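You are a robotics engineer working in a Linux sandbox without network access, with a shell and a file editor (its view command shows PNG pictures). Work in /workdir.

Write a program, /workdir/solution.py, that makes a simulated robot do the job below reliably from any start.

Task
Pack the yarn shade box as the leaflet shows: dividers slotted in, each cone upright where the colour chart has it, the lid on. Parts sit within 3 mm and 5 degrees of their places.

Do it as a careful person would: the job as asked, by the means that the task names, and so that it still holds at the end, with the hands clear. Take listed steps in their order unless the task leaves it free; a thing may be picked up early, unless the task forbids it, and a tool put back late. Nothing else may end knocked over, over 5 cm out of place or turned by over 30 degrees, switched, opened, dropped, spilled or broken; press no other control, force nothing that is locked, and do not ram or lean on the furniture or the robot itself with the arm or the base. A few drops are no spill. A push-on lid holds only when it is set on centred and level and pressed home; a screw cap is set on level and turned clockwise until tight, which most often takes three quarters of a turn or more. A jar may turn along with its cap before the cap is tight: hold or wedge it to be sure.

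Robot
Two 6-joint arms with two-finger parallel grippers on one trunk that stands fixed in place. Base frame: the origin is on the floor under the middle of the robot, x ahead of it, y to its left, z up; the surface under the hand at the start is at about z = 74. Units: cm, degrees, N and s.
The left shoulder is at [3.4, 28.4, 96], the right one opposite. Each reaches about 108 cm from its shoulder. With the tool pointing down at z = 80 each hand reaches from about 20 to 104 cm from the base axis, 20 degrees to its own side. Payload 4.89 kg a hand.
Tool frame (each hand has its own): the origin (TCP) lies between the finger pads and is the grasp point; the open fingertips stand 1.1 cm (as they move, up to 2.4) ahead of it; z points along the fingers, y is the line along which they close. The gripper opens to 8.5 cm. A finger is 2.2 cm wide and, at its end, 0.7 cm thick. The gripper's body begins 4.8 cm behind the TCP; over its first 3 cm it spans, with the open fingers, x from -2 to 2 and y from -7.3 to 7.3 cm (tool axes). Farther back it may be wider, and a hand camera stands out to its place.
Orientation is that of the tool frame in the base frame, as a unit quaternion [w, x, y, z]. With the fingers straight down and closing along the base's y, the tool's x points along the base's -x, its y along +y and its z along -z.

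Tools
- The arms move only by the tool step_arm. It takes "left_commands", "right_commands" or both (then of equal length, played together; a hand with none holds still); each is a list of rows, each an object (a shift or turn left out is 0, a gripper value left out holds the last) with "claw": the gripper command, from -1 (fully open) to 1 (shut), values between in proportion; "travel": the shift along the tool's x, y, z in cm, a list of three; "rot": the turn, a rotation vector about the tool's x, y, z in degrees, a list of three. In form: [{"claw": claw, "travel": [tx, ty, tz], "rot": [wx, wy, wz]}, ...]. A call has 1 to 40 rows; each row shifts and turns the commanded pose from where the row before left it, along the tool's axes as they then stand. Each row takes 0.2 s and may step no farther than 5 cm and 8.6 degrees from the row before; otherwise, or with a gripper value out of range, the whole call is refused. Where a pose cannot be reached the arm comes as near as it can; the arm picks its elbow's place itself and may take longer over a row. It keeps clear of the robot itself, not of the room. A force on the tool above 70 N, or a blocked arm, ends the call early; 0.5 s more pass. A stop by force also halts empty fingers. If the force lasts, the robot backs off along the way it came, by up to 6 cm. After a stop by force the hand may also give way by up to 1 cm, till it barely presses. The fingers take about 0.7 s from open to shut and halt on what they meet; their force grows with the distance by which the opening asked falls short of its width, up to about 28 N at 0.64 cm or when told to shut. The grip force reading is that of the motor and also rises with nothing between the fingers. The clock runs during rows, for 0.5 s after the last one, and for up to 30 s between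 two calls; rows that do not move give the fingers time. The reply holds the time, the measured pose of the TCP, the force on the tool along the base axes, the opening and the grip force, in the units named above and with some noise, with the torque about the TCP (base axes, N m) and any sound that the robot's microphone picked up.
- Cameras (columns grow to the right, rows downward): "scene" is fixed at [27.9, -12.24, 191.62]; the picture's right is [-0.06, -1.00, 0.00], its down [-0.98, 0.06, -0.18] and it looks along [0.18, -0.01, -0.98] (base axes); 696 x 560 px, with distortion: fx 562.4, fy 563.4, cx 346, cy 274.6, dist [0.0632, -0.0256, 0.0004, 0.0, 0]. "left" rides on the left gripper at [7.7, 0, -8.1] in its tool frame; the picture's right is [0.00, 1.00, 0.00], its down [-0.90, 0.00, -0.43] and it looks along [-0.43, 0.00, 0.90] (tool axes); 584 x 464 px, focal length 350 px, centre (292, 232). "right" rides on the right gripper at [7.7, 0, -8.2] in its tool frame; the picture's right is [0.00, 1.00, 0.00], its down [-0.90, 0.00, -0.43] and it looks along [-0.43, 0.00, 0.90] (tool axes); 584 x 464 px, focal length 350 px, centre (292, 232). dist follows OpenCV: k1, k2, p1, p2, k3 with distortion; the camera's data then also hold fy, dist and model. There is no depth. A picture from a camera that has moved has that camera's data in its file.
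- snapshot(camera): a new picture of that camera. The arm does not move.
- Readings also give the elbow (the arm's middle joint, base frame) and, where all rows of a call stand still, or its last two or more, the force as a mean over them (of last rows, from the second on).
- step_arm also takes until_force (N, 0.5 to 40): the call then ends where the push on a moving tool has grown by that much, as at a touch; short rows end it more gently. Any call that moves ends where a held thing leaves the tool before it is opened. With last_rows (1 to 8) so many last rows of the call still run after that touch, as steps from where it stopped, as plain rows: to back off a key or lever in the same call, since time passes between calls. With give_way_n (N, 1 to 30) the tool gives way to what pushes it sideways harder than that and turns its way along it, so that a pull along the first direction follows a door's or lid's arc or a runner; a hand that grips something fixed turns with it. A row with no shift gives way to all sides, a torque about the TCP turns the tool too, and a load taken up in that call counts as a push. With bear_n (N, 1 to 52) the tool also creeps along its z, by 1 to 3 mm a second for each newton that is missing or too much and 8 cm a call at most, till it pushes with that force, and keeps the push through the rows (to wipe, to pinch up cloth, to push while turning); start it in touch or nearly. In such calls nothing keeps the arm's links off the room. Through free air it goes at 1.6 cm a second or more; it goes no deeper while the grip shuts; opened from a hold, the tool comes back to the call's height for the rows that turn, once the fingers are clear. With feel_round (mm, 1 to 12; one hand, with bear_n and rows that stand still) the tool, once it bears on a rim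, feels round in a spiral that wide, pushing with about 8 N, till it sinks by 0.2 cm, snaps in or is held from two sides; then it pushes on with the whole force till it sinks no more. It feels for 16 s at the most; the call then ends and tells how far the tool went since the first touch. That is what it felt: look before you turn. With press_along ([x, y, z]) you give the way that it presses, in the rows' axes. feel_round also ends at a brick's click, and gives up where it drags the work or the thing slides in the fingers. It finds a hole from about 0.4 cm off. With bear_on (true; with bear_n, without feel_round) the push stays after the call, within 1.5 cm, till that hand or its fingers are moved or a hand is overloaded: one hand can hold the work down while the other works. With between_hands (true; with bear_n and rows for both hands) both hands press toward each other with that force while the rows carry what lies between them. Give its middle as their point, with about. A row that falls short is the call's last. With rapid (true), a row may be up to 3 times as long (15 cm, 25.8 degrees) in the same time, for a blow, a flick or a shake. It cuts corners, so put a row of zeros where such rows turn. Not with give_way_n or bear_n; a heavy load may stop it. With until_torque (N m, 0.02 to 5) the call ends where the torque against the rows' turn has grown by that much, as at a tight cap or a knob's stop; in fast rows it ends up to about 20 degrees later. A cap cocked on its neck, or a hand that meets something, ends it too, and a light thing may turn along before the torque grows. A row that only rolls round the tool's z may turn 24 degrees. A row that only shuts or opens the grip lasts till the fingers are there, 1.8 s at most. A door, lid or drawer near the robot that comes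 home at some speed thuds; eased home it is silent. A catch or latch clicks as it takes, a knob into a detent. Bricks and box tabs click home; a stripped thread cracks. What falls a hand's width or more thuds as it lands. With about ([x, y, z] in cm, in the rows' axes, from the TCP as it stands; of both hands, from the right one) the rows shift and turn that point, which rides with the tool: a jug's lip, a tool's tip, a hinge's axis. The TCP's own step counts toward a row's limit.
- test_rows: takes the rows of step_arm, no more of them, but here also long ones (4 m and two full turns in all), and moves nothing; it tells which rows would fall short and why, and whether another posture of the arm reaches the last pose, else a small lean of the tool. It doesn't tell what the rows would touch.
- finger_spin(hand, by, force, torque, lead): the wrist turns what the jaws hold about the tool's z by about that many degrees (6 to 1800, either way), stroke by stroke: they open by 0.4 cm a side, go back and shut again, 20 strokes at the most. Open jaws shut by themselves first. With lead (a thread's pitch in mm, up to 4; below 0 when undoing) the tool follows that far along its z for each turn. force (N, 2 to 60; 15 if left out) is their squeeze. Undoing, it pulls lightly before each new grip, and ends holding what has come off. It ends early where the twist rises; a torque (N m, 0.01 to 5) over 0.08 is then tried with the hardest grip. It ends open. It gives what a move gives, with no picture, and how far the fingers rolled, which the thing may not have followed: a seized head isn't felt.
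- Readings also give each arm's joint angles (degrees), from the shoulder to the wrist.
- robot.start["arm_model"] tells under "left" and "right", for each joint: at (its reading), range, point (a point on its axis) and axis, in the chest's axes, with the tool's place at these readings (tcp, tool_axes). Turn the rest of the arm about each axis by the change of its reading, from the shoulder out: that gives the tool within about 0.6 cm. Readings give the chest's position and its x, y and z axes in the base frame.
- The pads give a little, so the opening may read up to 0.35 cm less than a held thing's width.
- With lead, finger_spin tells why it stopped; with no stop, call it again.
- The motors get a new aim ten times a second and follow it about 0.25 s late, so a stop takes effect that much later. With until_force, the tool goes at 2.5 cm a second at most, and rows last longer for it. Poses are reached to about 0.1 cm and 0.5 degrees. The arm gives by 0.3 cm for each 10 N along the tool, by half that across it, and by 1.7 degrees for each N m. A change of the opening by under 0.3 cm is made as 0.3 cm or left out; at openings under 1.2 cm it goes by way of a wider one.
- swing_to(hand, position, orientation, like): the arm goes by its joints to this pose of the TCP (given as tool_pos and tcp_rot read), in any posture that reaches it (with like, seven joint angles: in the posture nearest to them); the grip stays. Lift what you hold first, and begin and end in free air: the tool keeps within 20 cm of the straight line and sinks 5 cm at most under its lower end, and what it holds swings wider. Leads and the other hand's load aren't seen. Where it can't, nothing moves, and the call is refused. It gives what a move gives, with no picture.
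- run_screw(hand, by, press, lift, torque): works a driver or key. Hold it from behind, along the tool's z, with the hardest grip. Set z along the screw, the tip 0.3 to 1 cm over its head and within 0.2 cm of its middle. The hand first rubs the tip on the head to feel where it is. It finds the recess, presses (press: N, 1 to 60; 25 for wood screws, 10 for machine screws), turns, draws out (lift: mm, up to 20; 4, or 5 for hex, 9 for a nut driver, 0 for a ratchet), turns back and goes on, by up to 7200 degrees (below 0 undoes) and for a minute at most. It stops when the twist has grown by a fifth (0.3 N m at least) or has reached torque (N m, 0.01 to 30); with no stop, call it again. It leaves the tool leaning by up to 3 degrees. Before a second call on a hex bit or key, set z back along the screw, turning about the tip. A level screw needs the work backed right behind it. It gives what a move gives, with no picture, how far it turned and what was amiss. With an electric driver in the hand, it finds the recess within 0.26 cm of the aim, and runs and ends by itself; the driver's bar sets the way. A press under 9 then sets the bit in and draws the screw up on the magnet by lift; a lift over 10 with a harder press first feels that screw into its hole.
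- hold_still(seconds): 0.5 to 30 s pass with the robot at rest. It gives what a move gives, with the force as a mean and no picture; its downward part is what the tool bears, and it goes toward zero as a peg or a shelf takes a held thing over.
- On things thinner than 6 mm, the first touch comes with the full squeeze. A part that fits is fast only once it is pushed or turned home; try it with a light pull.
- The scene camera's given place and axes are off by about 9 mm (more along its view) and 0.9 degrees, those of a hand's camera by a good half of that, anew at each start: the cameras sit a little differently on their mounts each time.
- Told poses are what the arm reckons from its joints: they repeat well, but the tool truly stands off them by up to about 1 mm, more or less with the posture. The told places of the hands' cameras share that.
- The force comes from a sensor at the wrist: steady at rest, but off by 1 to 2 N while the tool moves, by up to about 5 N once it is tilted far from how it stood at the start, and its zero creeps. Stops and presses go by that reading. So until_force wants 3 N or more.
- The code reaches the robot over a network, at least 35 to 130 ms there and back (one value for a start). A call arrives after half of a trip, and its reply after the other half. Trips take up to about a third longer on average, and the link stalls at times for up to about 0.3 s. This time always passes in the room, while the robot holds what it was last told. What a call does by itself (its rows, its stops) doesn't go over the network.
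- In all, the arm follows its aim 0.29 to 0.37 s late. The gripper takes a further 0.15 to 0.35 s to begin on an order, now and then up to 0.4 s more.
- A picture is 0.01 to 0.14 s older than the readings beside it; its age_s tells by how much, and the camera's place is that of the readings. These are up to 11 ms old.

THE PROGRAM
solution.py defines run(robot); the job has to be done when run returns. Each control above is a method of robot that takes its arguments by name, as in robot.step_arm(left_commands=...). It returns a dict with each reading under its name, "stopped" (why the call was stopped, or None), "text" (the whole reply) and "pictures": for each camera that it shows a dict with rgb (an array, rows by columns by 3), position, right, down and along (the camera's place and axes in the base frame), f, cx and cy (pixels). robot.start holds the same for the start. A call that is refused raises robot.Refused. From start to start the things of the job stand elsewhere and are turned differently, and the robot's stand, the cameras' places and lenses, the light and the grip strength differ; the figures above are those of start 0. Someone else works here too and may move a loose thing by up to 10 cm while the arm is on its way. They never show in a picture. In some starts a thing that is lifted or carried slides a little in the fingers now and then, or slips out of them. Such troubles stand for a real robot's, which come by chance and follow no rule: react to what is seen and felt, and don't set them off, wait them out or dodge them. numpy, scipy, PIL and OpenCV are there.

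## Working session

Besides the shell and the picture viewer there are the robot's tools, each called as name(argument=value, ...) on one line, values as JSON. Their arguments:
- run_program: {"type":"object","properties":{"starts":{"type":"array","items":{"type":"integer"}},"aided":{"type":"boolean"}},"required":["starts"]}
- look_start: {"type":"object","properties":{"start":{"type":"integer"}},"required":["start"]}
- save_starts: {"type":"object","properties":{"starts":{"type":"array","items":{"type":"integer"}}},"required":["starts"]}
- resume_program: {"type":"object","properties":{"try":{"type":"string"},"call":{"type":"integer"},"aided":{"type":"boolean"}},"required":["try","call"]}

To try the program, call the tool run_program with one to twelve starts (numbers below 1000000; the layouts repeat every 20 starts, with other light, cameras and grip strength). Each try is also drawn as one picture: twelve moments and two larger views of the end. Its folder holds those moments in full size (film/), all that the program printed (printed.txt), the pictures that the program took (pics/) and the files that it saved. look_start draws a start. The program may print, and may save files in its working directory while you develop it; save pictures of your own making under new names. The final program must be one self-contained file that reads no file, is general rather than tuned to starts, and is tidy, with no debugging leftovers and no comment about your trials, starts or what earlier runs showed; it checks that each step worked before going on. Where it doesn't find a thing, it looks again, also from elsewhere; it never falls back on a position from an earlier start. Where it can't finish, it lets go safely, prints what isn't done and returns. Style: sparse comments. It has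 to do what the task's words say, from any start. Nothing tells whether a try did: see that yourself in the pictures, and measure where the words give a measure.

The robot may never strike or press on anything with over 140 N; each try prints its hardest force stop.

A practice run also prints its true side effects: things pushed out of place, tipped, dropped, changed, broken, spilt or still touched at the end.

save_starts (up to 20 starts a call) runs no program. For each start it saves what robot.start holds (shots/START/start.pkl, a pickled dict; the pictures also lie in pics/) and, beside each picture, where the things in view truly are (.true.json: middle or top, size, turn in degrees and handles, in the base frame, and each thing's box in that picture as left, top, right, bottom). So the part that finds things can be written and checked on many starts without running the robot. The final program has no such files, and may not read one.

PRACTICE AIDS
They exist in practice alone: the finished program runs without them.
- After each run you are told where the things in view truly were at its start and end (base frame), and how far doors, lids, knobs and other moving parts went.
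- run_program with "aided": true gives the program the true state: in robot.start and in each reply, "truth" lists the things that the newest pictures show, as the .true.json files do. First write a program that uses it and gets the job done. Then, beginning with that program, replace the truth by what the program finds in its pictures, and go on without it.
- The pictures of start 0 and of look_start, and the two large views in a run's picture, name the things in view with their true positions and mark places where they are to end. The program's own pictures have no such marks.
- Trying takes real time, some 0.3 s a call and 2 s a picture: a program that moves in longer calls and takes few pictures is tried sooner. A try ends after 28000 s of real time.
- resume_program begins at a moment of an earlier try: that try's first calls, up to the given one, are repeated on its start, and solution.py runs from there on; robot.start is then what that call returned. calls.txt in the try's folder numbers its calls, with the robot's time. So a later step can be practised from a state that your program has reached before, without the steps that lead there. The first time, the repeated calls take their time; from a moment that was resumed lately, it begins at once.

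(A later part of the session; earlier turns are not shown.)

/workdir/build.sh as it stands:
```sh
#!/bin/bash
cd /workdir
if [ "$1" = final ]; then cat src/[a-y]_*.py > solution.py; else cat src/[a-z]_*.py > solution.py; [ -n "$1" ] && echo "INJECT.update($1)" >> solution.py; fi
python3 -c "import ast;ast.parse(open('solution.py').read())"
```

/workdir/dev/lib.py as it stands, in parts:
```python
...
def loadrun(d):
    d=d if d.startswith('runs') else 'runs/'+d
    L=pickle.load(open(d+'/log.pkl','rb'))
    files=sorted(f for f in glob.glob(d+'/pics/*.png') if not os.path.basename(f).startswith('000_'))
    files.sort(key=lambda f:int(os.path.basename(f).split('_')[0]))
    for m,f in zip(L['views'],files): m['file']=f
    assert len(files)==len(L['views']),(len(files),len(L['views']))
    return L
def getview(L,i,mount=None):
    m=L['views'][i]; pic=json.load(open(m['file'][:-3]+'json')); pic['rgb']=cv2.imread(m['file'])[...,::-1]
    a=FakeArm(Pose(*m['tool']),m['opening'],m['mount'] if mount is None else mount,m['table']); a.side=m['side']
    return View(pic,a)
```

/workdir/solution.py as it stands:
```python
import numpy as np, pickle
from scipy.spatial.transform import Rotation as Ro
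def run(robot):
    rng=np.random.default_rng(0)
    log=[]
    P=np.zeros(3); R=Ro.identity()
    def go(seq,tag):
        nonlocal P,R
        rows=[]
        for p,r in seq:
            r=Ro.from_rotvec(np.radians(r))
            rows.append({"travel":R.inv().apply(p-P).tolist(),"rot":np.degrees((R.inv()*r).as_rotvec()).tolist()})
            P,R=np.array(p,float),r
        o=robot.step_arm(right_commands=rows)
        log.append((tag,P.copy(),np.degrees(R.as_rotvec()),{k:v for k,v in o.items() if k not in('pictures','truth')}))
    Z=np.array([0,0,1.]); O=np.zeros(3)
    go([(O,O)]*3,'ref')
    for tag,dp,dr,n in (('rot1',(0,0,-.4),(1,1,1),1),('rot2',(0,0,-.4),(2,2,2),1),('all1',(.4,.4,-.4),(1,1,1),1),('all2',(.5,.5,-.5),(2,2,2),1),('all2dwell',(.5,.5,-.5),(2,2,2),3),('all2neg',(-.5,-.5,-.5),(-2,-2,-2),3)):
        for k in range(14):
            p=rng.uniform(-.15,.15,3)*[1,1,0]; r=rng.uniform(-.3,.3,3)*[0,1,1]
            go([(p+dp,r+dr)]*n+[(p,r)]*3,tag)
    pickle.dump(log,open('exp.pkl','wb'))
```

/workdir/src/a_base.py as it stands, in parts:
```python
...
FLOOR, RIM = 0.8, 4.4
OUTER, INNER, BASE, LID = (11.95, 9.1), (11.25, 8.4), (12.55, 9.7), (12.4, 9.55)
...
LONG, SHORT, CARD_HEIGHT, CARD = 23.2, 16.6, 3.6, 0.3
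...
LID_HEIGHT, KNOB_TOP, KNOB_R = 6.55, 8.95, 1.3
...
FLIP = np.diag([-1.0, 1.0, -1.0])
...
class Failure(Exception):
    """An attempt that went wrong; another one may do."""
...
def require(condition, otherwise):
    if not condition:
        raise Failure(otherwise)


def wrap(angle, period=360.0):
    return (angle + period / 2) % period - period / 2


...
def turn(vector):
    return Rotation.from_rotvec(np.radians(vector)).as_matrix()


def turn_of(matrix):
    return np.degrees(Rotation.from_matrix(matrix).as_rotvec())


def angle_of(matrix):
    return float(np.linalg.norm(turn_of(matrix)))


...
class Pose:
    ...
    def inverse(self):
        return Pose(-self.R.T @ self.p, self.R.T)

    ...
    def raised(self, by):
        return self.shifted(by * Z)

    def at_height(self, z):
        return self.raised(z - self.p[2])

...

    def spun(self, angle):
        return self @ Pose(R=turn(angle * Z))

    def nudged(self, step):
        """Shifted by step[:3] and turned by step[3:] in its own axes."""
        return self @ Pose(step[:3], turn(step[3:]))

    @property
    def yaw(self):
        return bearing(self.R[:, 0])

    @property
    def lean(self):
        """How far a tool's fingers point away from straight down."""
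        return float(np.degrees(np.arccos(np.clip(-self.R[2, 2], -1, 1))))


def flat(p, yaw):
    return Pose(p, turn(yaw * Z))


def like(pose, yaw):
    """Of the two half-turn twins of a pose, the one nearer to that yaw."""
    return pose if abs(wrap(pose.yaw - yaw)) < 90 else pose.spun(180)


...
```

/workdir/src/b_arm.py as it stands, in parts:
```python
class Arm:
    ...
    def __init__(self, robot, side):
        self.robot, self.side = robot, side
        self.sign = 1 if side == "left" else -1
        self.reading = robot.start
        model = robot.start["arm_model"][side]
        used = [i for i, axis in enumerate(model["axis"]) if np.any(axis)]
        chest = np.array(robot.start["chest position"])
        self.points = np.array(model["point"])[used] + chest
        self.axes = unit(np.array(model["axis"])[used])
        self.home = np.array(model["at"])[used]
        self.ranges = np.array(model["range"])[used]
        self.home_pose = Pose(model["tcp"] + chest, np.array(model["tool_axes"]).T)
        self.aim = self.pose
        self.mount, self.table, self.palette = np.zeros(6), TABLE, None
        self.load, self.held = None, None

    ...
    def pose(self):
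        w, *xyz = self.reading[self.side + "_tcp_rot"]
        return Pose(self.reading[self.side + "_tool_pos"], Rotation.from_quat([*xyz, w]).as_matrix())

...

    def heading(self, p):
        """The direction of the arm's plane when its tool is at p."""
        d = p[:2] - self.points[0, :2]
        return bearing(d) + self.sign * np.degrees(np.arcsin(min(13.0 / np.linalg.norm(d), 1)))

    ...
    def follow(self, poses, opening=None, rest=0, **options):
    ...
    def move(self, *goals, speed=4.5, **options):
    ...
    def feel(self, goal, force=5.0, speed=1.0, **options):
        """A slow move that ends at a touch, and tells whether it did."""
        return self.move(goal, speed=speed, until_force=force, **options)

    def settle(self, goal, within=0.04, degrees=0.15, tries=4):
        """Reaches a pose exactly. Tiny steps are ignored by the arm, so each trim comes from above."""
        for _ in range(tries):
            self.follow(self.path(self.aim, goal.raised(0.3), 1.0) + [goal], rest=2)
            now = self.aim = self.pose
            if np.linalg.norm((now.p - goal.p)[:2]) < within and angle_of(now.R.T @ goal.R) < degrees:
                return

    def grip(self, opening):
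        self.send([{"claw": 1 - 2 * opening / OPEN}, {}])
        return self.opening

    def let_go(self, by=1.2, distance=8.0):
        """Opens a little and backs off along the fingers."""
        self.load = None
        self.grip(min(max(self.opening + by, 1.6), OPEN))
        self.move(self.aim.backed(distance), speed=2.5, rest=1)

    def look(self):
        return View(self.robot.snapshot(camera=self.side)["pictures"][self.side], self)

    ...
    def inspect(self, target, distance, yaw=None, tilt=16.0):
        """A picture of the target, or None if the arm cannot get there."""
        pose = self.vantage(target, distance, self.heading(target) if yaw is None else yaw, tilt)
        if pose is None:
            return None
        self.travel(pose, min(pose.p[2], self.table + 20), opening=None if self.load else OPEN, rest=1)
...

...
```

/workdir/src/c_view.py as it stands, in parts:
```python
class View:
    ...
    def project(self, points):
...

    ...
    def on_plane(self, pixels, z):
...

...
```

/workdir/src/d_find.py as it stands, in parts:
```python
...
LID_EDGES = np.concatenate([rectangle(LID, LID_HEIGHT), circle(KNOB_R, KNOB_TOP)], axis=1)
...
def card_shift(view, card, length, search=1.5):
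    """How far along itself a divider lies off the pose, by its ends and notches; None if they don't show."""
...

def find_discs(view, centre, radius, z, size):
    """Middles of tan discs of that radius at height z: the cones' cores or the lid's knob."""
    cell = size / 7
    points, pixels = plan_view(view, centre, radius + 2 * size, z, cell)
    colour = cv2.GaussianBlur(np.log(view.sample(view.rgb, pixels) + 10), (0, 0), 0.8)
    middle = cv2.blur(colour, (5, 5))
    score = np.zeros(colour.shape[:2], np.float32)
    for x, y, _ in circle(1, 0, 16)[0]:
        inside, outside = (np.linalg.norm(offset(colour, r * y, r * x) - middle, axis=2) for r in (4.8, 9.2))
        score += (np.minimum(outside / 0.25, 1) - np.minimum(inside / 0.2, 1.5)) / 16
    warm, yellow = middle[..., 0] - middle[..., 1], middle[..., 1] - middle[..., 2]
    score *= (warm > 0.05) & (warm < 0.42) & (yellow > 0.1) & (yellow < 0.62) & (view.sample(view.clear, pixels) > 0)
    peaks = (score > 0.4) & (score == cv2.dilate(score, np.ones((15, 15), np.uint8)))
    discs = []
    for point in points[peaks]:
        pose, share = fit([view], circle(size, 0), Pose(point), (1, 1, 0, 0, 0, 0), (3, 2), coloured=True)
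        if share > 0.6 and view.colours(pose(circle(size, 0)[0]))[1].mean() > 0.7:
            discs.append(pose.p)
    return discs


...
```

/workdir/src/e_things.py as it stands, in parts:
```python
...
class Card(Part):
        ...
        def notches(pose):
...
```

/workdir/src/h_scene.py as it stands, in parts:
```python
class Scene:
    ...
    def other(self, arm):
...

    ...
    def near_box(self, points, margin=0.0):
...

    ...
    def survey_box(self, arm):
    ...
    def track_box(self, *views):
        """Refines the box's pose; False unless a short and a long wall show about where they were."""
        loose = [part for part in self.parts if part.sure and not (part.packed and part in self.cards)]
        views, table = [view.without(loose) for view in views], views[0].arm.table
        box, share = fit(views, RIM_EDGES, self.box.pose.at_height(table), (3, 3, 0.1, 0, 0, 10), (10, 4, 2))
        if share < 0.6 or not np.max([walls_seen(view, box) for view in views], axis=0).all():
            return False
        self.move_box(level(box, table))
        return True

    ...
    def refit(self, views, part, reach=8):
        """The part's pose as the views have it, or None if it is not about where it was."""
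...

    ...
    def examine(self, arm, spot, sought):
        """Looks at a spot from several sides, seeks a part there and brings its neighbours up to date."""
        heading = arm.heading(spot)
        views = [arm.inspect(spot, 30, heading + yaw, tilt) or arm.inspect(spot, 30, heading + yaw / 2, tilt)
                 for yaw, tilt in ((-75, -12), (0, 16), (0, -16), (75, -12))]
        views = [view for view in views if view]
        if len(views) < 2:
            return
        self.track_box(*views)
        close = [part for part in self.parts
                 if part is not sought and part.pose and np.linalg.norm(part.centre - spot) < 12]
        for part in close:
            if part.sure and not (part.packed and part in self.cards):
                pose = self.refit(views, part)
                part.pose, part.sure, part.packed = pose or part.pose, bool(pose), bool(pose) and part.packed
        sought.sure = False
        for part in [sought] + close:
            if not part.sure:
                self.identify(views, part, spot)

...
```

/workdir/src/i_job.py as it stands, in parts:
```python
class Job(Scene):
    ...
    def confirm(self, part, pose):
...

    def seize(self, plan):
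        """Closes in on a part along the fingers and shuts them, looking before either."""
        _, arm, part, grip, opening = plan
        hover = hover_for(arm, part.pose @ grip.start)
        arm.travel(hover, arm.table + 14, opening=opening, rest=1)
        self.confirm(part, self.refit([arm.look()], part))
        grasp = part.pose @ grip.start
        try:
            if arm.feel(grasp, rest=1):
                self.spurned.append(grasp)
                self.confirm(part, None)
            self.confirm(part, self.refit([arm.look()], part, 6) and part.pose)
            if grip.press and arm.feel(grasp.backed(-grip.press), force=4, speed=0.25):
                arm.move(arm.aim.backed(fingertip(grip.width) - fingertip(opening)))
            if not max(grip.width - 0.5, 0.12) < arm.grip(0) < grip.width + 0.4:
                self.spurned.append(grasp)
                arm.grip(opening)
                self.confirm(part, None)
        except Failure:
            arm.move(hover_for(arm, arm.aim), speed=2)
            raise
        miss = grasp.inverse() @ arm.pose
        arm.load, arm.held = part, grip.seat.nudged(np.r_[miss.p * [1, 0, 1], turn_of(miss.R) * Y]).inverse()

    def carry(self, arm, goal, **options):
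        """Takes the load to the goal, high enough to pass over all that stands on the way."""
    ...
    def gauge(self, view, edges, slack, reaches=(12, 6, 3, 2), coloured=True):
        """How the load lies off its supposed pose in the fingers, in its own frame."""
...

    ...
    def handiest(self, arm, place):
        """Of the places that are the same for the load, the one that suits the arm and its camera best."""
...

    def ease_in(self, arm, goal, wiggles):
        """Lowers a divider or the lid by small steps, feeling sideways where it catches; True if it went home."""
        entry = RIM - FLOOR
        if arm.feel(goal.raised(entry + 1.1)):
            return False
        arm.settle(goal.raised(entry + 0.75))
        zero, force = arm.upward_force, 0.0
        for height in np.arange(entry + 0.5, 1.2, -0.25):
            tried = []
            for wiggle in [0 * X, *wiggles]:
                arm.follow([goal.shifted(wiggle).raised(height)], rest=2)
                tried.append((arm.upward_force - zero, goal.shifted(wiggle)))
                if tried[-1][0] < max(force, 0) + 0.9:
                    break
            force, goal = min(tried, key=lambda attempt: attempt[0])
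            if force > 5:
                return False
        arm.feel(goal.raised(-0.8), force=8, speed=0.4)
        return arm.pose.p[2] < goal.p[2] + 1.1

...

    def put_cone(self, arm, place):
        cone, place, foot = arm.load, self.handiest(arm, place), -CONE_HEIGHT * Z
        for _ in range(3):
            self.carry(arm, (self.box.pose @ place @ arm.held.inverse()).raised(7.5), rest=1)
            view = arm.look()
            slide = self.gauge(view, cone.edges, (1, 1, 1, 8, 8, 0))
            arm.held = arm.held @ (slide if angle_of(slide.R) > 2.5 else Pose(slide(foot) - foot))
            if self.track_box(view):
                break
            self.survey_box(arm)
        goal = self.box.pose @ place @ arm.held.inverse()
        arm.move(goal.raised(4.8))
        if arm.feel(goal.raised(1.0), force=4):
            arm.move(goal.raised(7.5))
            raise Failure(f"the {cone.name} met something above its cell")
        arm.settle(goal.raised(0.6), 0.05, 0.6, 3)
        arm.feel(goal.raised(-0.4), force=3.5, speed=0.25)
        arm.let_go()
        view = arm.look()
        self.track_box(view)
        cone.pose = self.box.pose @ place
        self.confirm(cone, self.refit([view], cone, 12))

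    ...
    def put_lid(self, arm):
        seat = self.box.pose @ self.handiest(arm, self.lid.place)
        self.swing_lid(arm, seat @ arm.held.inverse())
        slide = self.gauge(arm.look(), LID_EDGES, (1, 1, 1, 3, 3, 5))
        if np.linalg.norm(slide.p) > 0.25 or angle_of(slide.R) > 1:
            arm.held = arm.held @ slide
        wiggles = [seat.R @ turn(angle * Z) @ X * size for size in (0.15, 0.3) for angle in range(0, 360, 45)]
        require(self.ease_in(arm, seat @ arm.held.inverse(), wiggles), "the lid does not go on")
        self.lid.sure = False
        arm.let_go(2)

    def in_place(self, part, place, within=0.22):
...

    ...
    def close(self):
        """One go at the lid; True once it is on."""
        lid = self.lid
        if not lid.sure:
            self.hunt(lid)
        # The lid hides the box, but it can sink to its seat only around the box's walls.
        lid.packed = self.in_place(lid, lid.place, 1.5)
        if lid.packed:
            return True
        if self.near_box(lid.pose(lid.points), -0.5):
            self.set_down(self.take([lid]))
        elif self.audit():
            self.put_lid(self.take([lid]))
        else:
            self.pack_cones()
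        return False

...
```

```bash
cd /workdir; python3 - <<'E'
import re
def sub(f,a,b,n=1):
    s=open(f).read(); assert s.count(a)>=1,(f,a); open(f,'w').write(s.replace(a,b,n))
def between(f,a,b,new):
    s=open(f).read(); i=s.index(a); j=s.index(b,i); open(f,'w').write(s[:i]+new+s[j:])

sub('src/a_base.py','''def like(pose, yaw):''','''def about(point, vector):
    return Pose(point - turn(vector) @ point, turn(vector))


def like(pose, yaw):''')

between('src/b_arm.py','''    @property
    def upward_force''','''    def heading''','''    def support(self, lever):
        """The upward force on the tool. A force at the lever's end counts double, and one opposite to it not at all."""
        force = self.reading.get(self.side + "_mean force", self.reading[self.side + "_force"])[2]
        return force + 100 * np.cross(lever, Z) @ self.reading[self.side + "_moment"] / max(lever @ lever, 1)

''')
between('src/b_arm.py','''    def settle(''','''    def grip(''','''    def settle(self, goal):
        """Trims the pose as finely as the arm's own steps allow."""
        for _ in range(3):
            self.move(goal, speed=1.0, rest=2)
            if np.abs(self.pose.p - goal.p)[:2].max() < 0.06 and angle_of(self.pose.R.T @ goal.R) < 0.45:
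                return

''')
sub('src/b_arm.py','self.load, self.held = None, None','self.load = self.held = self.grasp_view = None')

sub('src/d_find.py','''def find_discs(''','''def lid_slide(before, view, held):
    """How the lid has moved in the fingers, by its lettering, since the view just before it was gripped; or None."""
    old, new = (np.uint8(np.minimum(100 * v.grey / cv2.GaussianBlur(v.grey + 5, (0, 0), 12), 255)) for v in (before, view))
    pixels = cv2.goodFeaturesToTrack(old, 200, 0.2, 7, mask=cv2.erode(before.clear & view.clear, np.ones((25, 25))))
    if pixels is None:
        return None
    moved = cv2.calcOpticalFlowPyrLK(old, new, pixels, None, maxLevel=4)[0][:, 0]
    lid = before.tool @ held
    points = lid.inverse()(before.on_plane(pixels[:, 0], lid.p[2] + LID_HEIGHT))
    keep = np.all(np.abs(points[:, :2]) < (9, 7), axis=1) & (np.linalg.norm(points[:, :2], axis=1) > 2.8)

    def errors(values):
        return (view.project((view.tool @ held).nudged(values)(points)) - moved)[keep].ravel()

    values = np.zeros(6)
    for scale in (3, 0.4) if keep.sum() > 20 else ():
        values = least_squares(errors, values, loss="cauchy", f_scale=scale).x
    return Pose().nudged(values) if (np.abs(errors(values)) < 0.7).sum() > max(keep.sum(), 40) else None


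def find_discs(''')

sub('src/h_scene.py','(3, 3, 0.1, 0, 0, 10), (10, 4, 2))','LEVEL, (10, 4, 2))')
sub('src/h_scene.py','''        close = [part for part in self.parts
                 if part is not sought and part.pose and np.linalg.norm(part.centre - spot) < 12]
''','''        close = [part for part in self.parts
                 if sought not in (part, self.lid) and part.pose and np.linalg.norm(part.centre - spot) < 12]
''')

f='src/i_job.py'
sub(f,'''            self.confirm(part, self.refit([arm.look()], part, 6) and part.pose)
''','''            arm.grasp_view = arm.look()
            self.confirm(part, self.refit([arm.grasp_view], part, 6) and part.pose)
''')
between(f,'''    def ease_in(''','''    def put_cone(''','''    def dip(self, arm, entries, end=None):
        """Tries poses at which the load just meets its opening till it sinks in from one, and returns that or None.

        If only one end of a divider is to enter, the divider yields in the fingers where that end catches.
        """
        depth, caught, tools = 0.3, 0.0, [entry @ arm.held.inverse() for entry in entries]
        lever = 0 * X if end is None else entries[0].R @ X * end[0]
        if arm.feel(tools[0].raised(0.6)):
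            return None
        arm.settle(tools[0].raised(0.3))
        for entry, tool in zip(entries, tools):
            if caught:
                arm.follow([arm.aim.at_height(tool.p[2] + 0.3), tool.raised(0.3)], rest=2)
            zero = arm.support(lever)
            for depth in (depth, depth + 0.3):
                arm.follow([tool.raised(-depth)], rest=2)
                if arm.support(lever) > zero + 1.7:
                    caught = depth
                    break
            else:
                if caught and end is not None:
                    arm.held = arm.held @ about(-Z, np.degrees((0.15 - caught) / end[0]) * Y)
                return entry
            if caught > 1:
                break
        return None

    def press_home(self, arm, entry, seat):
        """Lowers a load that has entered its opening; True if it arrives at its seat."""
        if not entry:
            return False
        goal = entry.at_height(seat.p[2]) @ arm.held.inverse()
        arm.feel(goal.raised(-0.8), force=8, speed=0.4)
        return arm.pose.p[2] < goal.p[2] + 0.7

    def slot_long(self, arm, seat):
        """Feeds one end into its groove, then the other."""
        near, far = (np.array([side * LONG / 2, 0, -CARD_HEIGHT]) for side in (-1, 1))
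        rim = seat.raised(CARD_HEIGHT)
        offsets = [*product([0.1], (0, 0.1, -0.1, 0.2, -0.2)), *product([0.22], (0, 0.1, -0.1, 0.3, -0.3))]
        entry = self.dip(arm, [rim @ Pose((x, y, 0)) @ about(near, -4 * Y) for x, y in offsets], near)
        if entry:
            rim = rim @ Pose(rim.inverse()(entry.p) * Y)
            entry = self.dip(arm, [rim @ about(near, np.degrees(y / LONG) * Z) @ Pose(-x * X) @ about(far, -2.5 * Y)
                                   for x, y in offsets], far)
        return self.press_home(arm, entry and entry @ about(far, 2.5 * Y) @ Pose(0.1 * X), seat)

    def slot_short(self, arm, seat):
        """Finds the way between the walls, then into the notches."""
        offsets = [*product((0, 0.1, -0.1, 0.2, -0.2), [0]), *product((0, 0.1, -0.1), (0.2, -0.2))]
        entry = self.dip(arm, [seat @ Pose((x, y, CARD_HEIGHT)) for x, y in offsets])
        offsets = [*product((0, 0.15, -0.15, 0.3, -0.3), [0]), *product((0, 0.15, -0.15), (1.5, -1.5))]
        entry = entry and self.dip(arm, [entry @ flat((0, y, -CARD_HEIGHT / 2), yaw) for y, yaw in offsets])
        return self.press_home(arm, entry, seat)

    def level_card(self, arm, place):
        """Presses a divider on a wall's rim, which brings it level in the fingers and tells its height."""
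        middle = np.add(OUTER, INNER)[int(arm.load.length == LONG)] / 2
        rest = self.box.pose @ Pose(middle * place.R[:, 1] + (RIM + CARD_HEIGHT) * Z, place.R)
        goal = rest @ arm.held.inverse()
        self.carry(arm, goal.raised(3))
        require(arm.feel(goal.raised(-1), force=9, speed=0.4), "the divider missed the box's rim")
        now = arm.pose @ arm.held
        arm.held = arm.pose.inverse() @ flat(now.p, now.yaw).at_height(rest.p[2])

    def put_card(self, arm, place):
        card = arm.load
        if arm.held.R[0, 0] > 0:
            arm.held = arm.held.spun(180)
        require(abs(arm.held.p[0]) < 1.5 and angle_of(arm.held.R @ FLIP) < 6, "the divider needs a straighter grip")
        place = self.handiest(arm, place)
        for _ in range(4):
            lookout = self.box.pose @ place @ Pose((-4.5 if card.length == LONG else -1.5, 0, 6.4))
            self.carry(arm, lookout @ arm.held.inverse(), rest=2)
            view = arm.look()
            arm.held = arm.held @ self.gauge(view, held_edge, (0, 1, 0, 0, 0, 5), (10, 4, 2), coloured=False)
            shift = card_shift(view, view.tool @ arm.held, card.length)
            if shift is not None and abs(shift) > 0.12:
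                arm.held = arm.held @ Pose(shift * X)
            if not self.track_box(view):
                self.survey_box(arm)
                continue
            seat = self.box.pose @ place
            arm.move(seat.raised(6.4) @ arm.held.inverse())
            if (self.slot_long if card.length == LONG else self.slot_short)(arm, seat):
                break
            self.level_card(arm, place)
        else:
            raise Failure("the divider does not go in")
        arm.let_go()
        heading = arm.heading(seat.p)
        view = arm.inspect(seat.p, 26, heading + wrap(seat.yaw + 90 - heading, 180), tilt=-16)
        tracked = view and self.track_box(view)
        card.pose = self.box.pose @ place
        self.confirm(card, tracked and self.refit([view], card))
        card.sure = self.in_place(card, place)

''')
sub(f,'arm.settle(goal.raised(0.6), 0.05, 0.6, 3)','arm.settle(goal.raised(0.6))')
between(f,'''        slide = self.gauge(arm.look(), LID_EDGES''','''        self.lid.sure = False''','''        slide = lid_slide(arm.grasp_view, arm.look(), arm.held)
        require(slide and angle_of(slide.R) < 12, "the lid has shifted in the fingers")
        arm.held = arm.held @ slide
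        offsets = [0 * X] + [turn(angle * Z) @ X * size for size in (0.12, 0.25) for angle in range(0, 1080, 135)]
        entry = self.dip(arm, [seat @ Pose(offset + (RIM - FLOOR) * Z) for offset in offsets])
        require(self.press_home(arm, entry, seat), "the lid does not go on")
''')
sub(f,'''        if self.near_box(lid.pose(lid.points), -0.5):''','''        if self.near_box(lid.pose(lid.points), -0.5) or not lid.standing:''')
sub('src/z_debug.py','"ease_in put_card','"dip press_home level_card put_card')
sub('src/z_debug.py','''extra or "ease_in" in where:''','''extra or "dip" in where:''')
sub('src/z_debug.py','''r.get(self.side + "_mean force", r[self.side + "_force"]))''','''r.get(self.side + "_mean force", r[self.side + "_force"]), r[self.side + "_moment"])''')
sub('src/z_debug.py','''def search(*a):''','''_lid_slide = lid_slide


def lid_slide(*a):
    out = _lid_slide(*a)
    _say("lid_slide", _fmt(out))
    return out


def search(*a):''')
E
cat > dev/t25.py <<'E'
from lib import *
for run,pairs in (('010_start0',((95,96),(102,103),(109,110))),):
    L=loadrun(run)
    for i,j in pairs:
        a,b=getview(L,i),getview(L,j)
        P=Pose(*[t for t in L['views'][i]['things'] if t[0]=='lid'][0][3])
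        t=time.time(); s=lid_slide(a,b,a.tool.inverse()@P); print(s and (s.p,turn_of(s.R)),time.time()-t)
        for sh in ((0.3,0,0,0,0,0),(0,0,-.5,3,0,0),(0,0,0,0,0,6),(0,0,0,8,0,0)):
            held=a.tool.inverse()@P
            pts=np.array([(x,y,LID_HEIGHT) for x in(-5,5) for y in(-3,3)])
            H=cv2.getPerspectiveTransform(np.float32(b.project((b.tool@held)(pts))),np.float32(b.project((b.tool@held).nudged(np.array(sh,float))(pts))))
            c=copy(b); c.grey=cv2.warpPerspective(b.grey,H,b.grey.shape[::-1],borderMode=cv2.BORDER_REPLICATE)
            s=lid_slide(a,c,held); print('   ',sh,s and (s.p.round(2),turn_of(s.R).round(1)))
E
python3 dev/t25.py
```

```text
(array([-0.005,  0.004, -0.007]), array([ 0.026,  0.015, -0.228])) 0.06082272529602051
    (0.3, 0, 0, 0, 0, 0) (array([ 0.29,  0.  , -0.01]), array([ 0. ,  0. , -0.2]))
    (0, 0, -0.5, 3, 0, 0) (array([ 0.  ,  0.01, -0.51]), array([ 3.1, -0. , -0.2]))
    (0, 0, 0, 0, 0, 6) (array([-0.02, -0.07,  0.03]), array([-0.5,  0.1,  5.7]))
    (0, 0, 0, 8, 0, 0) None
(array([-0.008,  0.015, -0.013]), array([ 0.092,  0.273, -0.009])) 0.022994279861450195
    (0.3, 0, 0, 0, 0, 0) (array([ 0.29,  0.02, -0.01]), array([ 0.1,  0.3, -0. ]))
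    (0, 0, -0.5, 3, 0, 0) (array([-0.  ,  0.02, -0.51]), array([ 3.1,  0.2, -0. ]))
    (0, 0, 0, 0, 0, 6) (array([-0.02, -0.05,  0.02]), array([-0.5,  0.3,  6. ]))
    (0, 0, 0, 8, 0, 0) (array([ 0.01,  0.04, -0.01]), array([ 8.2,  0.1, -0. ]))
(array([ 0.065,  0.004, -0.01 ]), array([ 0.033,  0.   , -0.193])) 0.024945735931396484
    (0.3, 0, 0, 0, 0, 0) (array([ 0.37,  0.  , -0.01]), array([ 0. , -0. , -0.2]))
    (0, 0, -0.5, 3, 0, 0) (array([ 0.07,  0.01, -0.51]), array([ 3.1, -0. , -0.2]))
    (0, 0, 0, 0, 0, 6) (array([ 0.05, -0.06,  0.04]), array([-0.6,  0.1,  5.8]))
    (0, 0, 0, 8, 0, 0) (array([ 0.08,  0.02, -0.01]), array([ 8.1, -0.1, -0.2]))
```

```bash
cd /workdir; ./build.sh; cat > dev/ease.py <<'E'
import sys,re
for run in sys.argv[1:]:
    print(run); cur=None; name=''
    for l in open(f'/workdir/runs/{run}/log.txt'):
        if re.search(r' put_(card|lid) ',l): print(' ',l.strip()[:70])
        if re.search(r'^ *[0-9.]+ +dip ',l): cur=[]
        elif cur is not None and ('..' in l or '!!' in l):
            m=re.findall(r'\[([-0-9., e]+)\]',l); p=[float(x) for x in m[0].split()]; f=[float(x) for x in m[1].split(',')]; mo=[float(x) for x in m[2].split(',')]
            cur.append('%.1f:%.1f/%.2f'%(p[2],f[2],(mo[0]**2+mo[1]**2)**.5))
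        elif cur is not None: print('     ',' '.join(cur),'OK' if '=> P' in l else 'FAIL'); cur=None
E
cat > dev/brief.py <<'E'
import sys,re
# condensed log: retries, recoveries, final errors
for run in sys.argv[1:]:
    lines=open(f'/workdir/runs/{run}/log.txt').read().split('\n'); print('==',run)
    for k,l in enumerate(lines):
        if re.search(r'Trying again|While letting|Leaving|Stopped|Not in place|is packed|INJECT|Traceback|Error|lid_slide| (examine|hand_over|set_down|level_card|nudge|survey_box) |=> [a-z]+ (cone|divider) |=> lid ',l) or ('!!' in l and 'TOUCH' not in l): print(k,re.sub(' +',' ',l)[:210])
        m=re.search(r'fit gauge \S+ ([0-9.]+) \[([^\]]*)\] \[([^\]]*)\]',l)
        if m and (max(abs(float(x)) for x in m.group(2).split())>.25 or max(abs(float(x)) for x in m.group(3).split())>2.5 or float(m.group(1))<.6): print(k,re.sub(' +',' ',l)[:150])
        if re.search(r'=> False \[',l): print(k,re.sub(' +',' ',l)[:150])
E
```

```text
(no output)
```

run_program(starts=[1,2,3,5], aided=true)

```text
start 1: the program ran to its end; ended at 655 s after 381 calls; force stops 0; side effects: none; picture: runs/013_start1/film.png
truly, at the start (base frame, cm): shade box middle [67.7, 5.3, 76.2], turned -87.0 degrees; long divider middle [59.9, -22.6, 76.4], turned -98.0 degrees; long divider middle [62.9, -23.0, 76.4], turned -98.0 degrees; short divider middle [51.0, -21.2, 76.4], turned -98.0 degrees; short divider middle [54.0, -21.7, 76.4], turned -98.0 degrees; short divider middle [57.0, -22.1, 76.4], turned -98.0 degrees; sample cone middle [81.2, 36.6, 77.0], turned -170.0 degrees; sample cone middle [59.7, 39.8, 77.0], turned -108.0 degrees; sample cone middle [83.2, 23.5, 77.0], turned -69.0 degrees; sample cone middle [52.4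, 11.3, 77.0], turned -20.0 degrees; sample cone middle [70.9, 34.3, 77.0], turned -65.0 degrees; sample cone middle [56.2, 26.6, 77.0], turned -98.0 degrees; sample cone middle [89.0, 3.3, 77.0], turned 59.0 degrees; sample cone middle [69.2, 47.7, 77.0], turned 17.0 degrees; sample cone middle [67.8, 26.2, 77.0], turned 127.0 degrees; sample cone middle [82.1, 46.3, 77.0], turned -124.0 degrees
truly, at the end (base frame, cm): shade box middle [67.8, 5.2, 76.2], turned -87.0 degrees; long divider middle [70.7, 5.3, 76.6], turned -87.0 degrees; long divider middle [65.0, 5.0, 76.6], turned -87.0 degrees; short divider middle [67.8, 5.2, 76.6], turned -176.0 degrees; short divider middle [68.2, -0.5, 76.6], turned -177.0 degrees; sample cone middle [73.6, 2.7, 77.8], turned -96.0 degrees; sample cone middle [74.0, -3.0, 77.8], turned -32.0 degrees; sample cone middle [68.0, 2.3, 77.8], turned 47.0 degrees; sample cone middle [68.3, -3.3, 77.8], turned 35.0 degrees; sample cone middle [61.9, 7.7, 77.8], turned -165.0 degrees; sample cone middle [62.3, 2.0, 77.8], turned 109.0 degrees; sample cone middle [62.6, -3.7, 77.8], turned 145.0 degrees; box lid middle [67.8, 5.2, 79.3], turned -87.0 degrees
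0 retries; The box is packed.

start 2: the program ran to its end; ended at 836 s after 494 calls; force stops 0; side effects: none; picture: runs/013_start2/film.png
truly, at the start (base frame, cm): shade box middle [55.3, -10.5, 76.2], turned 171.0 degrees; long divider middle [49.1, -37.7, 76.4], turned -86.0 degrees; long divider middle [52.1, -37.5, 76.4], turned -86.0 degrees; short divider middle [40.2, -38.4, 76.4], turned -86.0 degrees; short divider middle [43.1, -38.2, 76.4], turned -86.0 degrees; short divider middle [46.1, -38.0, 76.4], turned -86.0 degrees; sample cone middle [70.6, 46.8, 77.0], turned -24.0 degrees; sample cone middle [69.1, 24.6, 77.0], turned 175.0 degrees; sample cone middle [51.4, 23.1, 77.0], turned -167.0 degrees; sample cone middle [71.3, 35.7, 77.0], turned 5.0 degrees; sample cone middle [77.8, 14.4, 77.0], turned 94.0 degrees; sample cone middle [53.3, 9.0, 77.0], turned 150.0 degrees; sample cone middle [45.0, 38.7, 77.0], turned 41.0 degrees; sample cone middle [45.1, 9.9, 77.0], turned -98.0 degrees; sample cone middle [59.5, 38.4, 77.0], turned 112.0 degrees; sample cone middle [41.6, 25.7, 77.0], turned 175.0 degrees
truly, at the end (base frame, cm): shade box middle [55.1, -10.4, 76.2], turned 171.0 degrees; long divider middle [54.6, -13.2, 76.6], turned -9.0 degrees; long divider middle [55.5, -7.6, 76.6], turned -9.0 degrees; short divider middle [60.7, -11.3, 76.6], turned 81.0 degrees; short divider middle [55.1, -10.4, 76.6], turned 81.0 degrees; short divider middle [49.4, -9.6, 76.6], turned 81.0 degrees; sample cone middle [62.7, -17.4, 77.8], turned -78.0 degrees; sample cone middle [57.0, -16.5, 77.8], turned 120.0 degrees; sample cone middle [51.4, -15.7, 77.8], turned -177.0 degrees; sample cone middle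 [45.8, -14.8, 77.8], turned -18.0 degrees; sample cone middle [63.5, -11.8, 77.8], turned 85.0 degrees; sample cone middle [58.0, -10.9, 77.8], turned 111.0 degrees; sample cone middle [52.3, -10.0, 77.8], turned -13.0 degrees; sample cone middle [46.7, -9.1, 77.8], turned -107.0 degrees; sample cone middle [64.5, -6.1, 77.8], turned 103.0 degrees; sample cone middle [58.8, -5.2, 77.8], turned 43.0 degrees
2 retries; Not in place: grey cone, lid

start 3: the program ran to its end; ended at 926 s after 453 calls; force stops 0; side effects: none; picture: runs/013_start3/film.png
truly, at the start (base frame, cm): shade box middle [60.1, -8.0, 76.2], turned -90.0 degrees; long divider middle [51.6, -37.2, 76.4], turned -91.0 degrees; long divider middle [54.6, -37.3, 76.4], turned -91.0 degrees; short divider middle [42.6, -37.0, 76.4], turned -91.0 degrees; short divider middle [45.6, -37.1, 76.4], turned -91.0 degrees; short divider middle [48.6, -37.2, 76.4], turned -91.0 degrees; sample cone middle [58.0, 40.9, 77.0], turned -96.0 degrees; sample cone middle [54.6, 13.4, 77.0], turned 151.0 degrees; sample cone middle [65.3, 18.1, 77.0], turned -53.0 degrees; sample cone middle [53.4, 31.5, 77.0], turned -104.0 degrees; sample cone middle [80.7, 42.0, 77.0], turned -122.0 degrees; sample cone middle [75.9, 4.3, 77.0], turned 156.0 degrees; sample cone middle [63.3, 25.1, 77.0], turned -95.0 degrees; sample cone middle [42.8, 6.2, 77.0], turned -175.0 degrees; sample cone middle [47.9, 23.0, 77.0], turned 151.0 degrees; sample cone middle [77.7, 13.4, 77.0], turned -9.0 degrees
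truly, at the end (base frame, cm): shade box middle [61.6, -17.6, 80.1], turned -16.0 degrees; long divider middle [62.3, -14.9, 79.4], turned 164.0 degrees; long divider middle [66.1, 0.4, 75.8], turned 150.0 degrees; short divider middle [42.6, -37.0, 76.4], turned -91.0 degrees; short divider middle [45.6, -37.1, 76.4], turned -91.0 degrees; short divider middle [48.6, -37.2, 76.4], turned -91.0 degrees; sample cone middle [58.0, 40.9, 77.0], turned -96.0 degrees; sample cone middle [54.6, 13.4, 77.0], turned 151.0 degrees; sample cone middle [65.3, 18.1, 77.0], turned -53.0 degrees; sample cone middle [53.4, 31.5, 77.0], turned -104.0 degrees; sample cone middle [80.7, 42.0, 77.0], turned -122.0 degrees; sample cone middle [75.9, 4.3, 77.0], turned 156.0 degrees; sample cone middle [63.3, 25.1, 77.0], turned -95.0 degrees; sample cone middle [42.8, 6.2, 77.0], turned -175.0 degrees; sample cone middle [47.9, 23.0, 77.0], turned 151.0 degrees; sample cone middle [77.7, 13.4, 77.0], turned -9.0 degrees
10 retries; Not in place: long divider, short divider, short divider, short divider, red cone, orange cone, yellow cone, green cone, teal cone, blue cone, purple cone, pink cone, brown cone, grey cone, black cone, white cone, lid

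start 5: the program ran to its end; ended at 704 s after 405 calls; force stops 0; side effects: none; picture: runs/013_start5/film.png
truly, at the start (base frame, cm): shade box middle [69.0, -5.0, 76.2], turned -90.0 degrees; long divider middle [61.3, -33.3, 76.4], turned -87.0 degrees; long divider middle [64.3, -33.1, 76.4], turned -87.0 degrees; short divider middle [52.4, -33.7, 76.4], turned -87.0 degrees; short divider middle [55.4, -33.6, 76.4], turned -87.0 degrees; short divider middle [58.4, -33.4, 76.4], turned -87.0 degrees; sample cone middle [84.7, 16.7, 77.0], turned -123.0 degrees; sample cone middle [59.5, 33.9, 77.0], turned -100.0 degrees; sample cone middle [63.0, 45.8, 77.0], turned -67.0 degrees; sample cone middle [85.2, -10.3, 77.0], turned 179.0 degrees; sample cone middle [79.9, 34.5, 77.0], turned 26.0 degrees; sample cone middle [55.2, 1.1, 77.0], turned -163.0 degrees; sample cone middle [82.9, 0.0, 77.0], turned 100.0 degrees; sample cone middle [50.3, 25.8, 77.0], turned 130.0 degrees; sample cone middle [56.1, 11.7, 77.0], turned -168.0 degrees; sample cone middle [62.1, 19.2, 77.0], turned -158.0 degrees
truly, at the end (base frame, cm): shade box middle [69.0, -5.2, 76.2], turned -90.0 degrees; long divider middle [71.9, -5.2, 76.6], turned 90.0 degrees; long divider middle [66.2, -5.2, 76.6], turned 90.0 degrees; short divider middle [69.1, -5.1, 76.6], turned 0.0 degrees; short divider middle [69.1, -10.9, 76.6], turned 0.0 degrees; sample cone middle [74.8, -8.0, 77.8], turned -112.0 degrees; sample cone middle [74.8, -13.8, 77.8], turned 165.0 degrees; sample cone middle [69.0, -8.0, 77.8], turned 85.0 degrees; sample cone middle [69.1, -13.7, 77.8], turned 161.0 degrees; sample cone middle [63.3, -2.4, 77.8], turned -174.0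 degrees; sample cone middle [63.4, -8.0, 77.8], turned 158.0 degrees; sample cone middle [63.4, -13.8, 77.8], turned 137.0 degrees; box lid middle [69.0, -5.2, 79.3], turned -90.0 degrees; strip rack middle [58.4, -33.4, 74.8], turned -87.0 degrees
1 retries; The box is packed.
```

```bash
cd /workdir; python3 dev/brief.py 013_start1 013_start2 013_start3 013_start5; python3 dev/ease.py 013_start1 013_start2 013_start5 | cut -c1-330
```

```text
== 013_start1
1  3.5 survey_box left
6  43.2 survey_box right
397  620.9 lid_slide P[-0.02 0. -0.01][0. 0. 0.]
410  636.1 examine right [67.9 5.2 77. ] lid
414  649.7 => lid True (array([67.82, 5.23, 79.2 ]), 'up', array([0., 0., 1.]), 'yaw 93') None
419 The box is packed.
== 013_start2
1  3.3 survey_box left
6  47.2 survey_box right
321  549.8 => False [-0.17 0.42 0. ] true [58.8, -5.3, 77.8] tilt 0 yaw 91.0 err [ 0.14 -0.44 -0.06] ([55.1, -10.4, 76.2], 171.0, array([ 55.14, -10.49, 7
334  573.6 => False [-0.14 0.38 0. ] true [58.8, -5.3, 77.8] tilt 0 yaw 46.0 err [ 0.09 -0.38 -0.06] ([55.1, -10.4, 76.2], 171.0, array([ 55.12, -10.48, 7
340  587.9 fit gauge [v91] 0.52 [-0.09 1.47 -1.45] [-15.4 -0.9 -0. ] 
347  598.5 => False [-0.11 0.21 0. ] true [58.9, -5.4, 77.8] tilt 0 yaw -2.0 err [ 0.03 -0.12 -0.06] ([55.1, -10.4, 76.2], 171.0, array([ 55.15, -10.48, 7
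360  623.0 => False [-0.11 0.42 0. ] true [58.8, -5.3, 77.8] tilt 0 yaw -47.0 err [ 0.07 -0.41 -0.06] ([55.1, -10.4, 76.2], 171.0, array([ 55.14, -10.47, 
373  647.7 => False [-0.15 0.4 0. ] true [58.8, -5.3, 77.8] tilt 0 yaw -92.0 err [ 0.1 -0.39 -0.06] ([55.1, -10.4, 76.2], 171.0, array([ 55.12, -10.47, 73
386  671.3 => False [-0.2 0.37 0. ] true [58.9, -5.3, 77.8] tilt 0 yaw -137.0 err [ 0.07 -0.39 -0.06] ([55.1, -10.4, 76.2], 171.0, array([ 55.13, -10.48, 
399  695.5 => False [-0.14 0.39 0. ] true [58.8, -5.3, 77.8] tilt 0 yaw 178.0 err [ 0.14 -0.39 -0.06] ([55.1, -10.4, 76.2], 171.0, array([ 55.15, -10.48, 
412  718.9 => False [-0.19 0.39 0. ] true [58.9, -5.3, 77.8] tilt 0 yaw 133.0 err [ 0.08 -0.44 -0.06] ([55.1, -10.4, 76.2], 171.0, array([ 55.15, -10.51, 
425  743.7 => False [-0.13 0.4 0. ] true [58.8, -5.3, 77.8] tilt 0 yaw 88.0 err [ 0.1 -0.4 -0.06] ([55.1, -10.4, 76.2], 171.0, array([ 55.13, -10.47, 73.9
436 Trying again: the grey cone is not where it was
438 Leaving the grey cone: a step kept failing
446  781.5 !! left ['move', 'travel'] ['stopped in row 11 (left hand): the held thing left the tool; the commanded pose is now the measured one'] [59.9 1.45 88.4 ] 0.0 [0.6, 0.5, 0.1] [-0.06, 0.07, 0.03]
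447 Trying again: the black cone slipped out
480 Stopped: the lid stays off while cones are missing
482 Not in place: grey cone, lid
== 013_start3
1  3.5 survey_box left
6  39.3 survey_box right
91  186.6 level_card right P[ 0. -2.85 4.4 ][ 0. 0. 180.]
95  193.6 survey_box right
98  211.9 survey_box right
101  221.2 survey_box right
102 Trying again: the divider does not go in
104  226.0 set_down right
110  239.1 examine right [54.9 6.5 77. ] long divider
115  253.7 => long divider True (array([54.01, 6.2 , 75.84]), 'up', array([0., 0., 1.]), 'yaw 30') true [53.9, 6.1, 75.8] tilt 0 yaw 30.0 err [0.11 0.1 0.04]
124  273.0 survey_box right
127  283.8 survey_box right
130  296.3 survey_box right
133  308.8 survey_box right
134 Trying again: the divider does not go in
136  315.2 set_down right
143  325.1 examine right [67.5 -0.8 77. ] long divider
156  338.6 => long divider True (array([65.51, 0.31, 75.84]), 'up', array([0., 0., 1.]), 'yaw 150') true [65.4, 0.3, 75.8] tilt 0 yaw -30.0 err [0.11 0.01 0.04]
165  359.4 survey_box right
168  366.8 survey_box right
171  374.2 survey_box right
174  381.5 survey_box right
175 Trying again: the divider does not go in
177  385.2 set_down right
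184  398.4 examine right [66. 0. 77.] long divider
189  411.8 => long divider True (array([65.97, -0.01, 75.83]), 'up', array([0., 0., 1.]), 'yaw -30') true [65.9, -0.1, 75.8] tilt 0 yaw -30.0 err [0.07 0.09 0.03]
198  430.8 survey_box right
201  438.1 survey_box right
204  445.5 survey_box right
207  452.8 survey_box right
208 Trying again: the divider does not go in
210  456.6 set_down right
217  470.2 examine right [66.1 0. 77. ] long divider
222  483.6 => long divider True (array([66.16, 0.05, 75.86]), 'up', array([0., 0., 1.]), 'yaw -30') true [66.1, 0.0, 75.8] tilt 1 yaw -30.0 err [0.06 0.05 0.06]
231  502.6 survey_box right
234  509.7 survey_box right
237  516.7 survey_box right
240  523.9 survey_box right
241 Trying again: the divider does not go in
243  527.4 set_down right
250  540.9 examine right [66. 0.1 77. ] long divider
260  554.3 => long divider True (array([64.9 , -1.87, 74.23]), 'up', array([-0.49, -0.87, -0. ]), 'yaw 150') true [64.8, -1.9, 74.1] tilt 90 yaw -30.0 err [0.1 0.03 0.13]
267  571.8 hand_over right
268  580.3 fit gauge [v102] 0.85 [ 0.2 -0.53 -0.05] [9.3 0.2 0.4] 
272 Trying again: the long divider is not where it was
274  592.8 set_down right
281  614.3 examine right [60.4 1.6 77. ] long divider
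285  628.0 => long divider True (array([60.82, 2.09, 74.19]), 'up', array([-0.48, -0.88, -0.01]), 'yaw 152') true [60.7, 2.0, 74.1] tilt 90 yaw -28.0 err [0.12 0.09 0.09]
292  644.2 hand_over right
293  652.8 fit gauge [v110] 0.92 [ 0.26 -0.44 -0.09] [10.5 -0.2 0.1] 
297 Trying again: the long divider is not where it was
299  663.0 set_down right
306  682.9 examine right [60.5 7. 77. ] long divider
311  697.7 => long divider True (array([60.66, 7.44, 74.19]), 'up', array([ 0.51, -0.86, 0. ]), 'yaw -150') true [60.6, 7.4, 74.1] tilt 90 yaw 30.0 err [0.06 0.04 0.09]
318  712.5 hand_over right
319  719.5 fit gauge [v119] 0.89 [ 0.15 -0.48 -0.07] [10.8 -0.4 0.1] 
323 Trying again: the long divider is not where it was
325  729.7 set_down right
332  749.8 examine right [60.5 7.1 77. ] long divider
337  764.6 => long divider True (array([60.53, 7.57, 74.19]), 'up', array([ 0.48, -0.88, 0. ]), 'yaw -151') true [60.4, 7.5, 74.1] tilt 90 yaw 29.0 err [0.13 0.07 0.09]
344  780.1 hand_over right
345  787.2 fit gauge [v128] 0.93 [ 0.15 -0.08 -0.06] [10.3 -0.1 3. ] 
349 Trying again: the long divider is not where it was
351  797.4 set_down right
358  818.0 examine right [60.5 7.3 77. ] long divider
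364  832.8 => long divider True (array([60.6 , 7.59, 74.21]), 'up', array([ 0.49, -0.87, 0. ]), 'yaw -151') true [60.5, 7.5, 74.1] tilt 90 yaw 29.0 err [0.1 0.09 0.11]
371  847.6 hand_over right
372  854.6 fit gauge [v137] 0.89 [ 0.16 -0.44 -0.09] [10.5 -0.1 0.1] 
380  879.2 survey_box left
383  886.3 survey_box left
386  893.5 survey_box left
389  900.7 survey_box left
390 Trying again: the divider does not go in
392  907.0 set_down left
397 Stopped: a step kept failing
399 Not in place: long divider, short divider, short divider, short divider, red cone, orange cone, yellow cone, green cone, teal cone, blue cone, purple cone, pink cone, brown cone, grey cone, black cone, white co
== 013_start5
1  3.3 survey_box left
6  39.2 survey_box right
400  623.7 lid_slide None
401 Trying again: the lid has shifted in the fingers
403  623.7 set_down right
455  670.5 lid_slide P[ 0.02 0.01 -0.01][-0. -0. -0.]
468  685.4 examine right [69.1 -5.2 77. ] lid
472  699.1 => lid True (array([69.12, -5.16, 79.26]), 'up', array([0., 0., 1.]), 'yaw 90') None
477 The box is packed.
013_start1
  87.8   put_card right P[0.   2.85 4.4 ][0. 0. 0.]
      83.6:0.3/0.04 83.3:0.1/0.02 82.7:0.1/0.12 82.4:-0.1/0.03 OK
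      82.3:-0.1/0.07 82.0:-0.2/0.02 81.4:-0.2/0.04 81.1:0.2/0.06 OK
  129.3   put_card right P[ 0.   -2.85  4.4 ][0. 0. 0.]
      84.6:-0.1/0.06 84.3:0.1/0.13 83.7:-0.1/0.07 83.3:-0.3/0.03 OK
      83.2:-0.1/0.08 82.9:0.0/0.09 82.3:0.1/0.10 82.0:-0.3/0.08 OK
  170.5   put_card right P[-5.7  0.   4.4][ 0.  0. 90.]
      82.8:0.2/0.02 82.5:-0.2/0.02 82.0:-0.3/0.10 81.7:-0.0/0.08 OK
      81.1:0.2/0.10 80.8:0.1/0.03 80.1:-0.0/0.05 79.8:0.0/0.08 OK
  213.2   put_card right P[0.  0.  4.4][ 0.  0. 90.]
      82.8:0.4/0.03 82.5:0.0/0.06 82.0:-0.0/0.10 81.6:0.2/0.13 OK
      81.0:0.3/0.04 80.8:0.4/0.02 80.0:0.2/0.11 79.8:0.0/0.07 OK
  255.5   put_card right P[5.7 0.  4.4][ 0.  0. 90.]
      82.8:0.2/0.01 82.4:0.1/0.03 81.9:-0.2/0.03 81.6:-0.1/0.05 OK
      81.0:0.2/0.04 80.7:0.0/0.04 80.7:-0.1/0.06 80.7:0.1/0.02 80.0:-0.1/0.04 79.7:-0.1/0.06 OK
  612.5   put_lid right
      88.4:-2.1/0.02 88.1:-2.1/0.03 87.5:-2.0/0.10 87.2:-1.9/0.10 OK
013_start2
  91.1   put_card right P[0.   2.85 4.4 ][0. 0. 0.]
      83.7:-0.1/0.15 83.3:0.2/0.09 82.7:0.3/0.09 82.4:0.5/0.04 OK
      82.3:0.3/0.07 82.0:0.4/0.13 82.0:0.2/0.14 81.4:0.3/0.07 81.0:-0.1/0.16 OK
  135.5   put_card right P[ 0.   -2.85  4.4 ][0. 0. 0.]
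      83.7:0.3/0.03 83.4:0.2/0.02 82.8:0.1/0.10 82.5:0.3/0.09 OK
      82.4:0.0/0.10 82.1:0.2/0.06 81.5:0.3/0.04 81.2:0.1/0.07 OK
  178.0   put_card right P[-5.7  0.   4.4][ 0.  0. 90.]
      82.9:0.0/0.10 82.6:-0.1/0.14 82.0:0.0/0.10 81.7:-0.0/0.15 OK
      81.1:-0.1/0.14 80.9:-0.1/0.15 80.2:-0.0/0.10 79.9:0.1/0.13 OK
  221.5   put_card right P[0.  0.  4.4][ 0.  0. 90.]
      82.8:0.0/0.13 82.6:-0.1/0.11 82.6:0.1/0.15 82.5:-0.1/0.12 82.0:-0.3/0.10 81.7:-0.0/0.15 OK
      81.1:0.0/0.09 80.8:-0.1/0.15 80.2:-0.1/0.12 79.9:0.0/0.17 OK
  267.7   put_card right P[5.7 0.  4.4][ 0.  0. 90.]
      82.9:-0.3/0.12 82.7:-0.1/0.10 82.1:-0.2/0.13 81.8:-0.3/0.13 OK
      81.1:0.0/0.12 80.9:-0.3/0.13 80.2:-0.3/0.11 79.9:-0.1/0.11 OK
013_start5
  82.9   put_card right P[0.   2.85 4.4 ][0. 0. 0.]
      83.7:0.2/0.10 83.4:0.0/0.04 82.8:0.2/0.03 82.5:0.0/0.05 OK
      82.4:0.6/0.04 82.1:0.2/0.08 81.4:0.3/0.02 81.2:0.1/0.05 OK
  127.7   put_card right P[ 0.   -2.85  4.4 ][0. 0. 0.]
      84.6:0.0/0.00 84.3:-0.2/0.04 84.2:-0.1/0.03 84.3:-0.3/0.05 83.7:-0.1/0.03 83.3:0.2/0.05 OK
      83.3:0.1/0.02 83.0:-0.0/0.02 82.4:0.0/0.08 82.1:0.4/0.03 OK
  174.8   put_card right P[-5.7  0.   4.4][ 0.  0. 90.]
      82.7:0.3/0.08 82.5:0.2/0.04 81.9:0.2/0.06 81.6:0.3/0.04 OK
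      81.0:0.1/0.04 80.7:0.2/0.04 80.7:0.3/0.01 80.7:0.2/0.02 80.1:0.3/0.04 79.8:0.4/0.05 OK
  219.6   put_card right P[0.  0.  4.4][ 0.  0. 90.]
      82.9:0.3/0.03 82.6:0.2/0.02 82.0:0.4/0.02 81.7:0.3/0.01 OK
      81.1:0.4/0.03 80.9:0.3/0.04 80.2:0.3/0.02 79.8:0.2/0.02 OK
  262.0   put_card right P[5.7 0.  4.4][ 0.  0. 90.]
      82.8:0.0/0.03 82.7:0.1/0.03 81.9:0.2/0.09 81.6:0.3/0.03 OK
      81.0:0.2/0.06 80.7:0.7/0.04 80.7:0.3/0.07 80.2:0.1/0.06 79.9:0.2/0.09 OK
  615.4   put_lid right
  662.2   put_lid right
      88.4:-1.5/0.04 88.1:-1.4/0.04 87.5:-1.4/0.02 87.2:-1.4/0.04 OK
```

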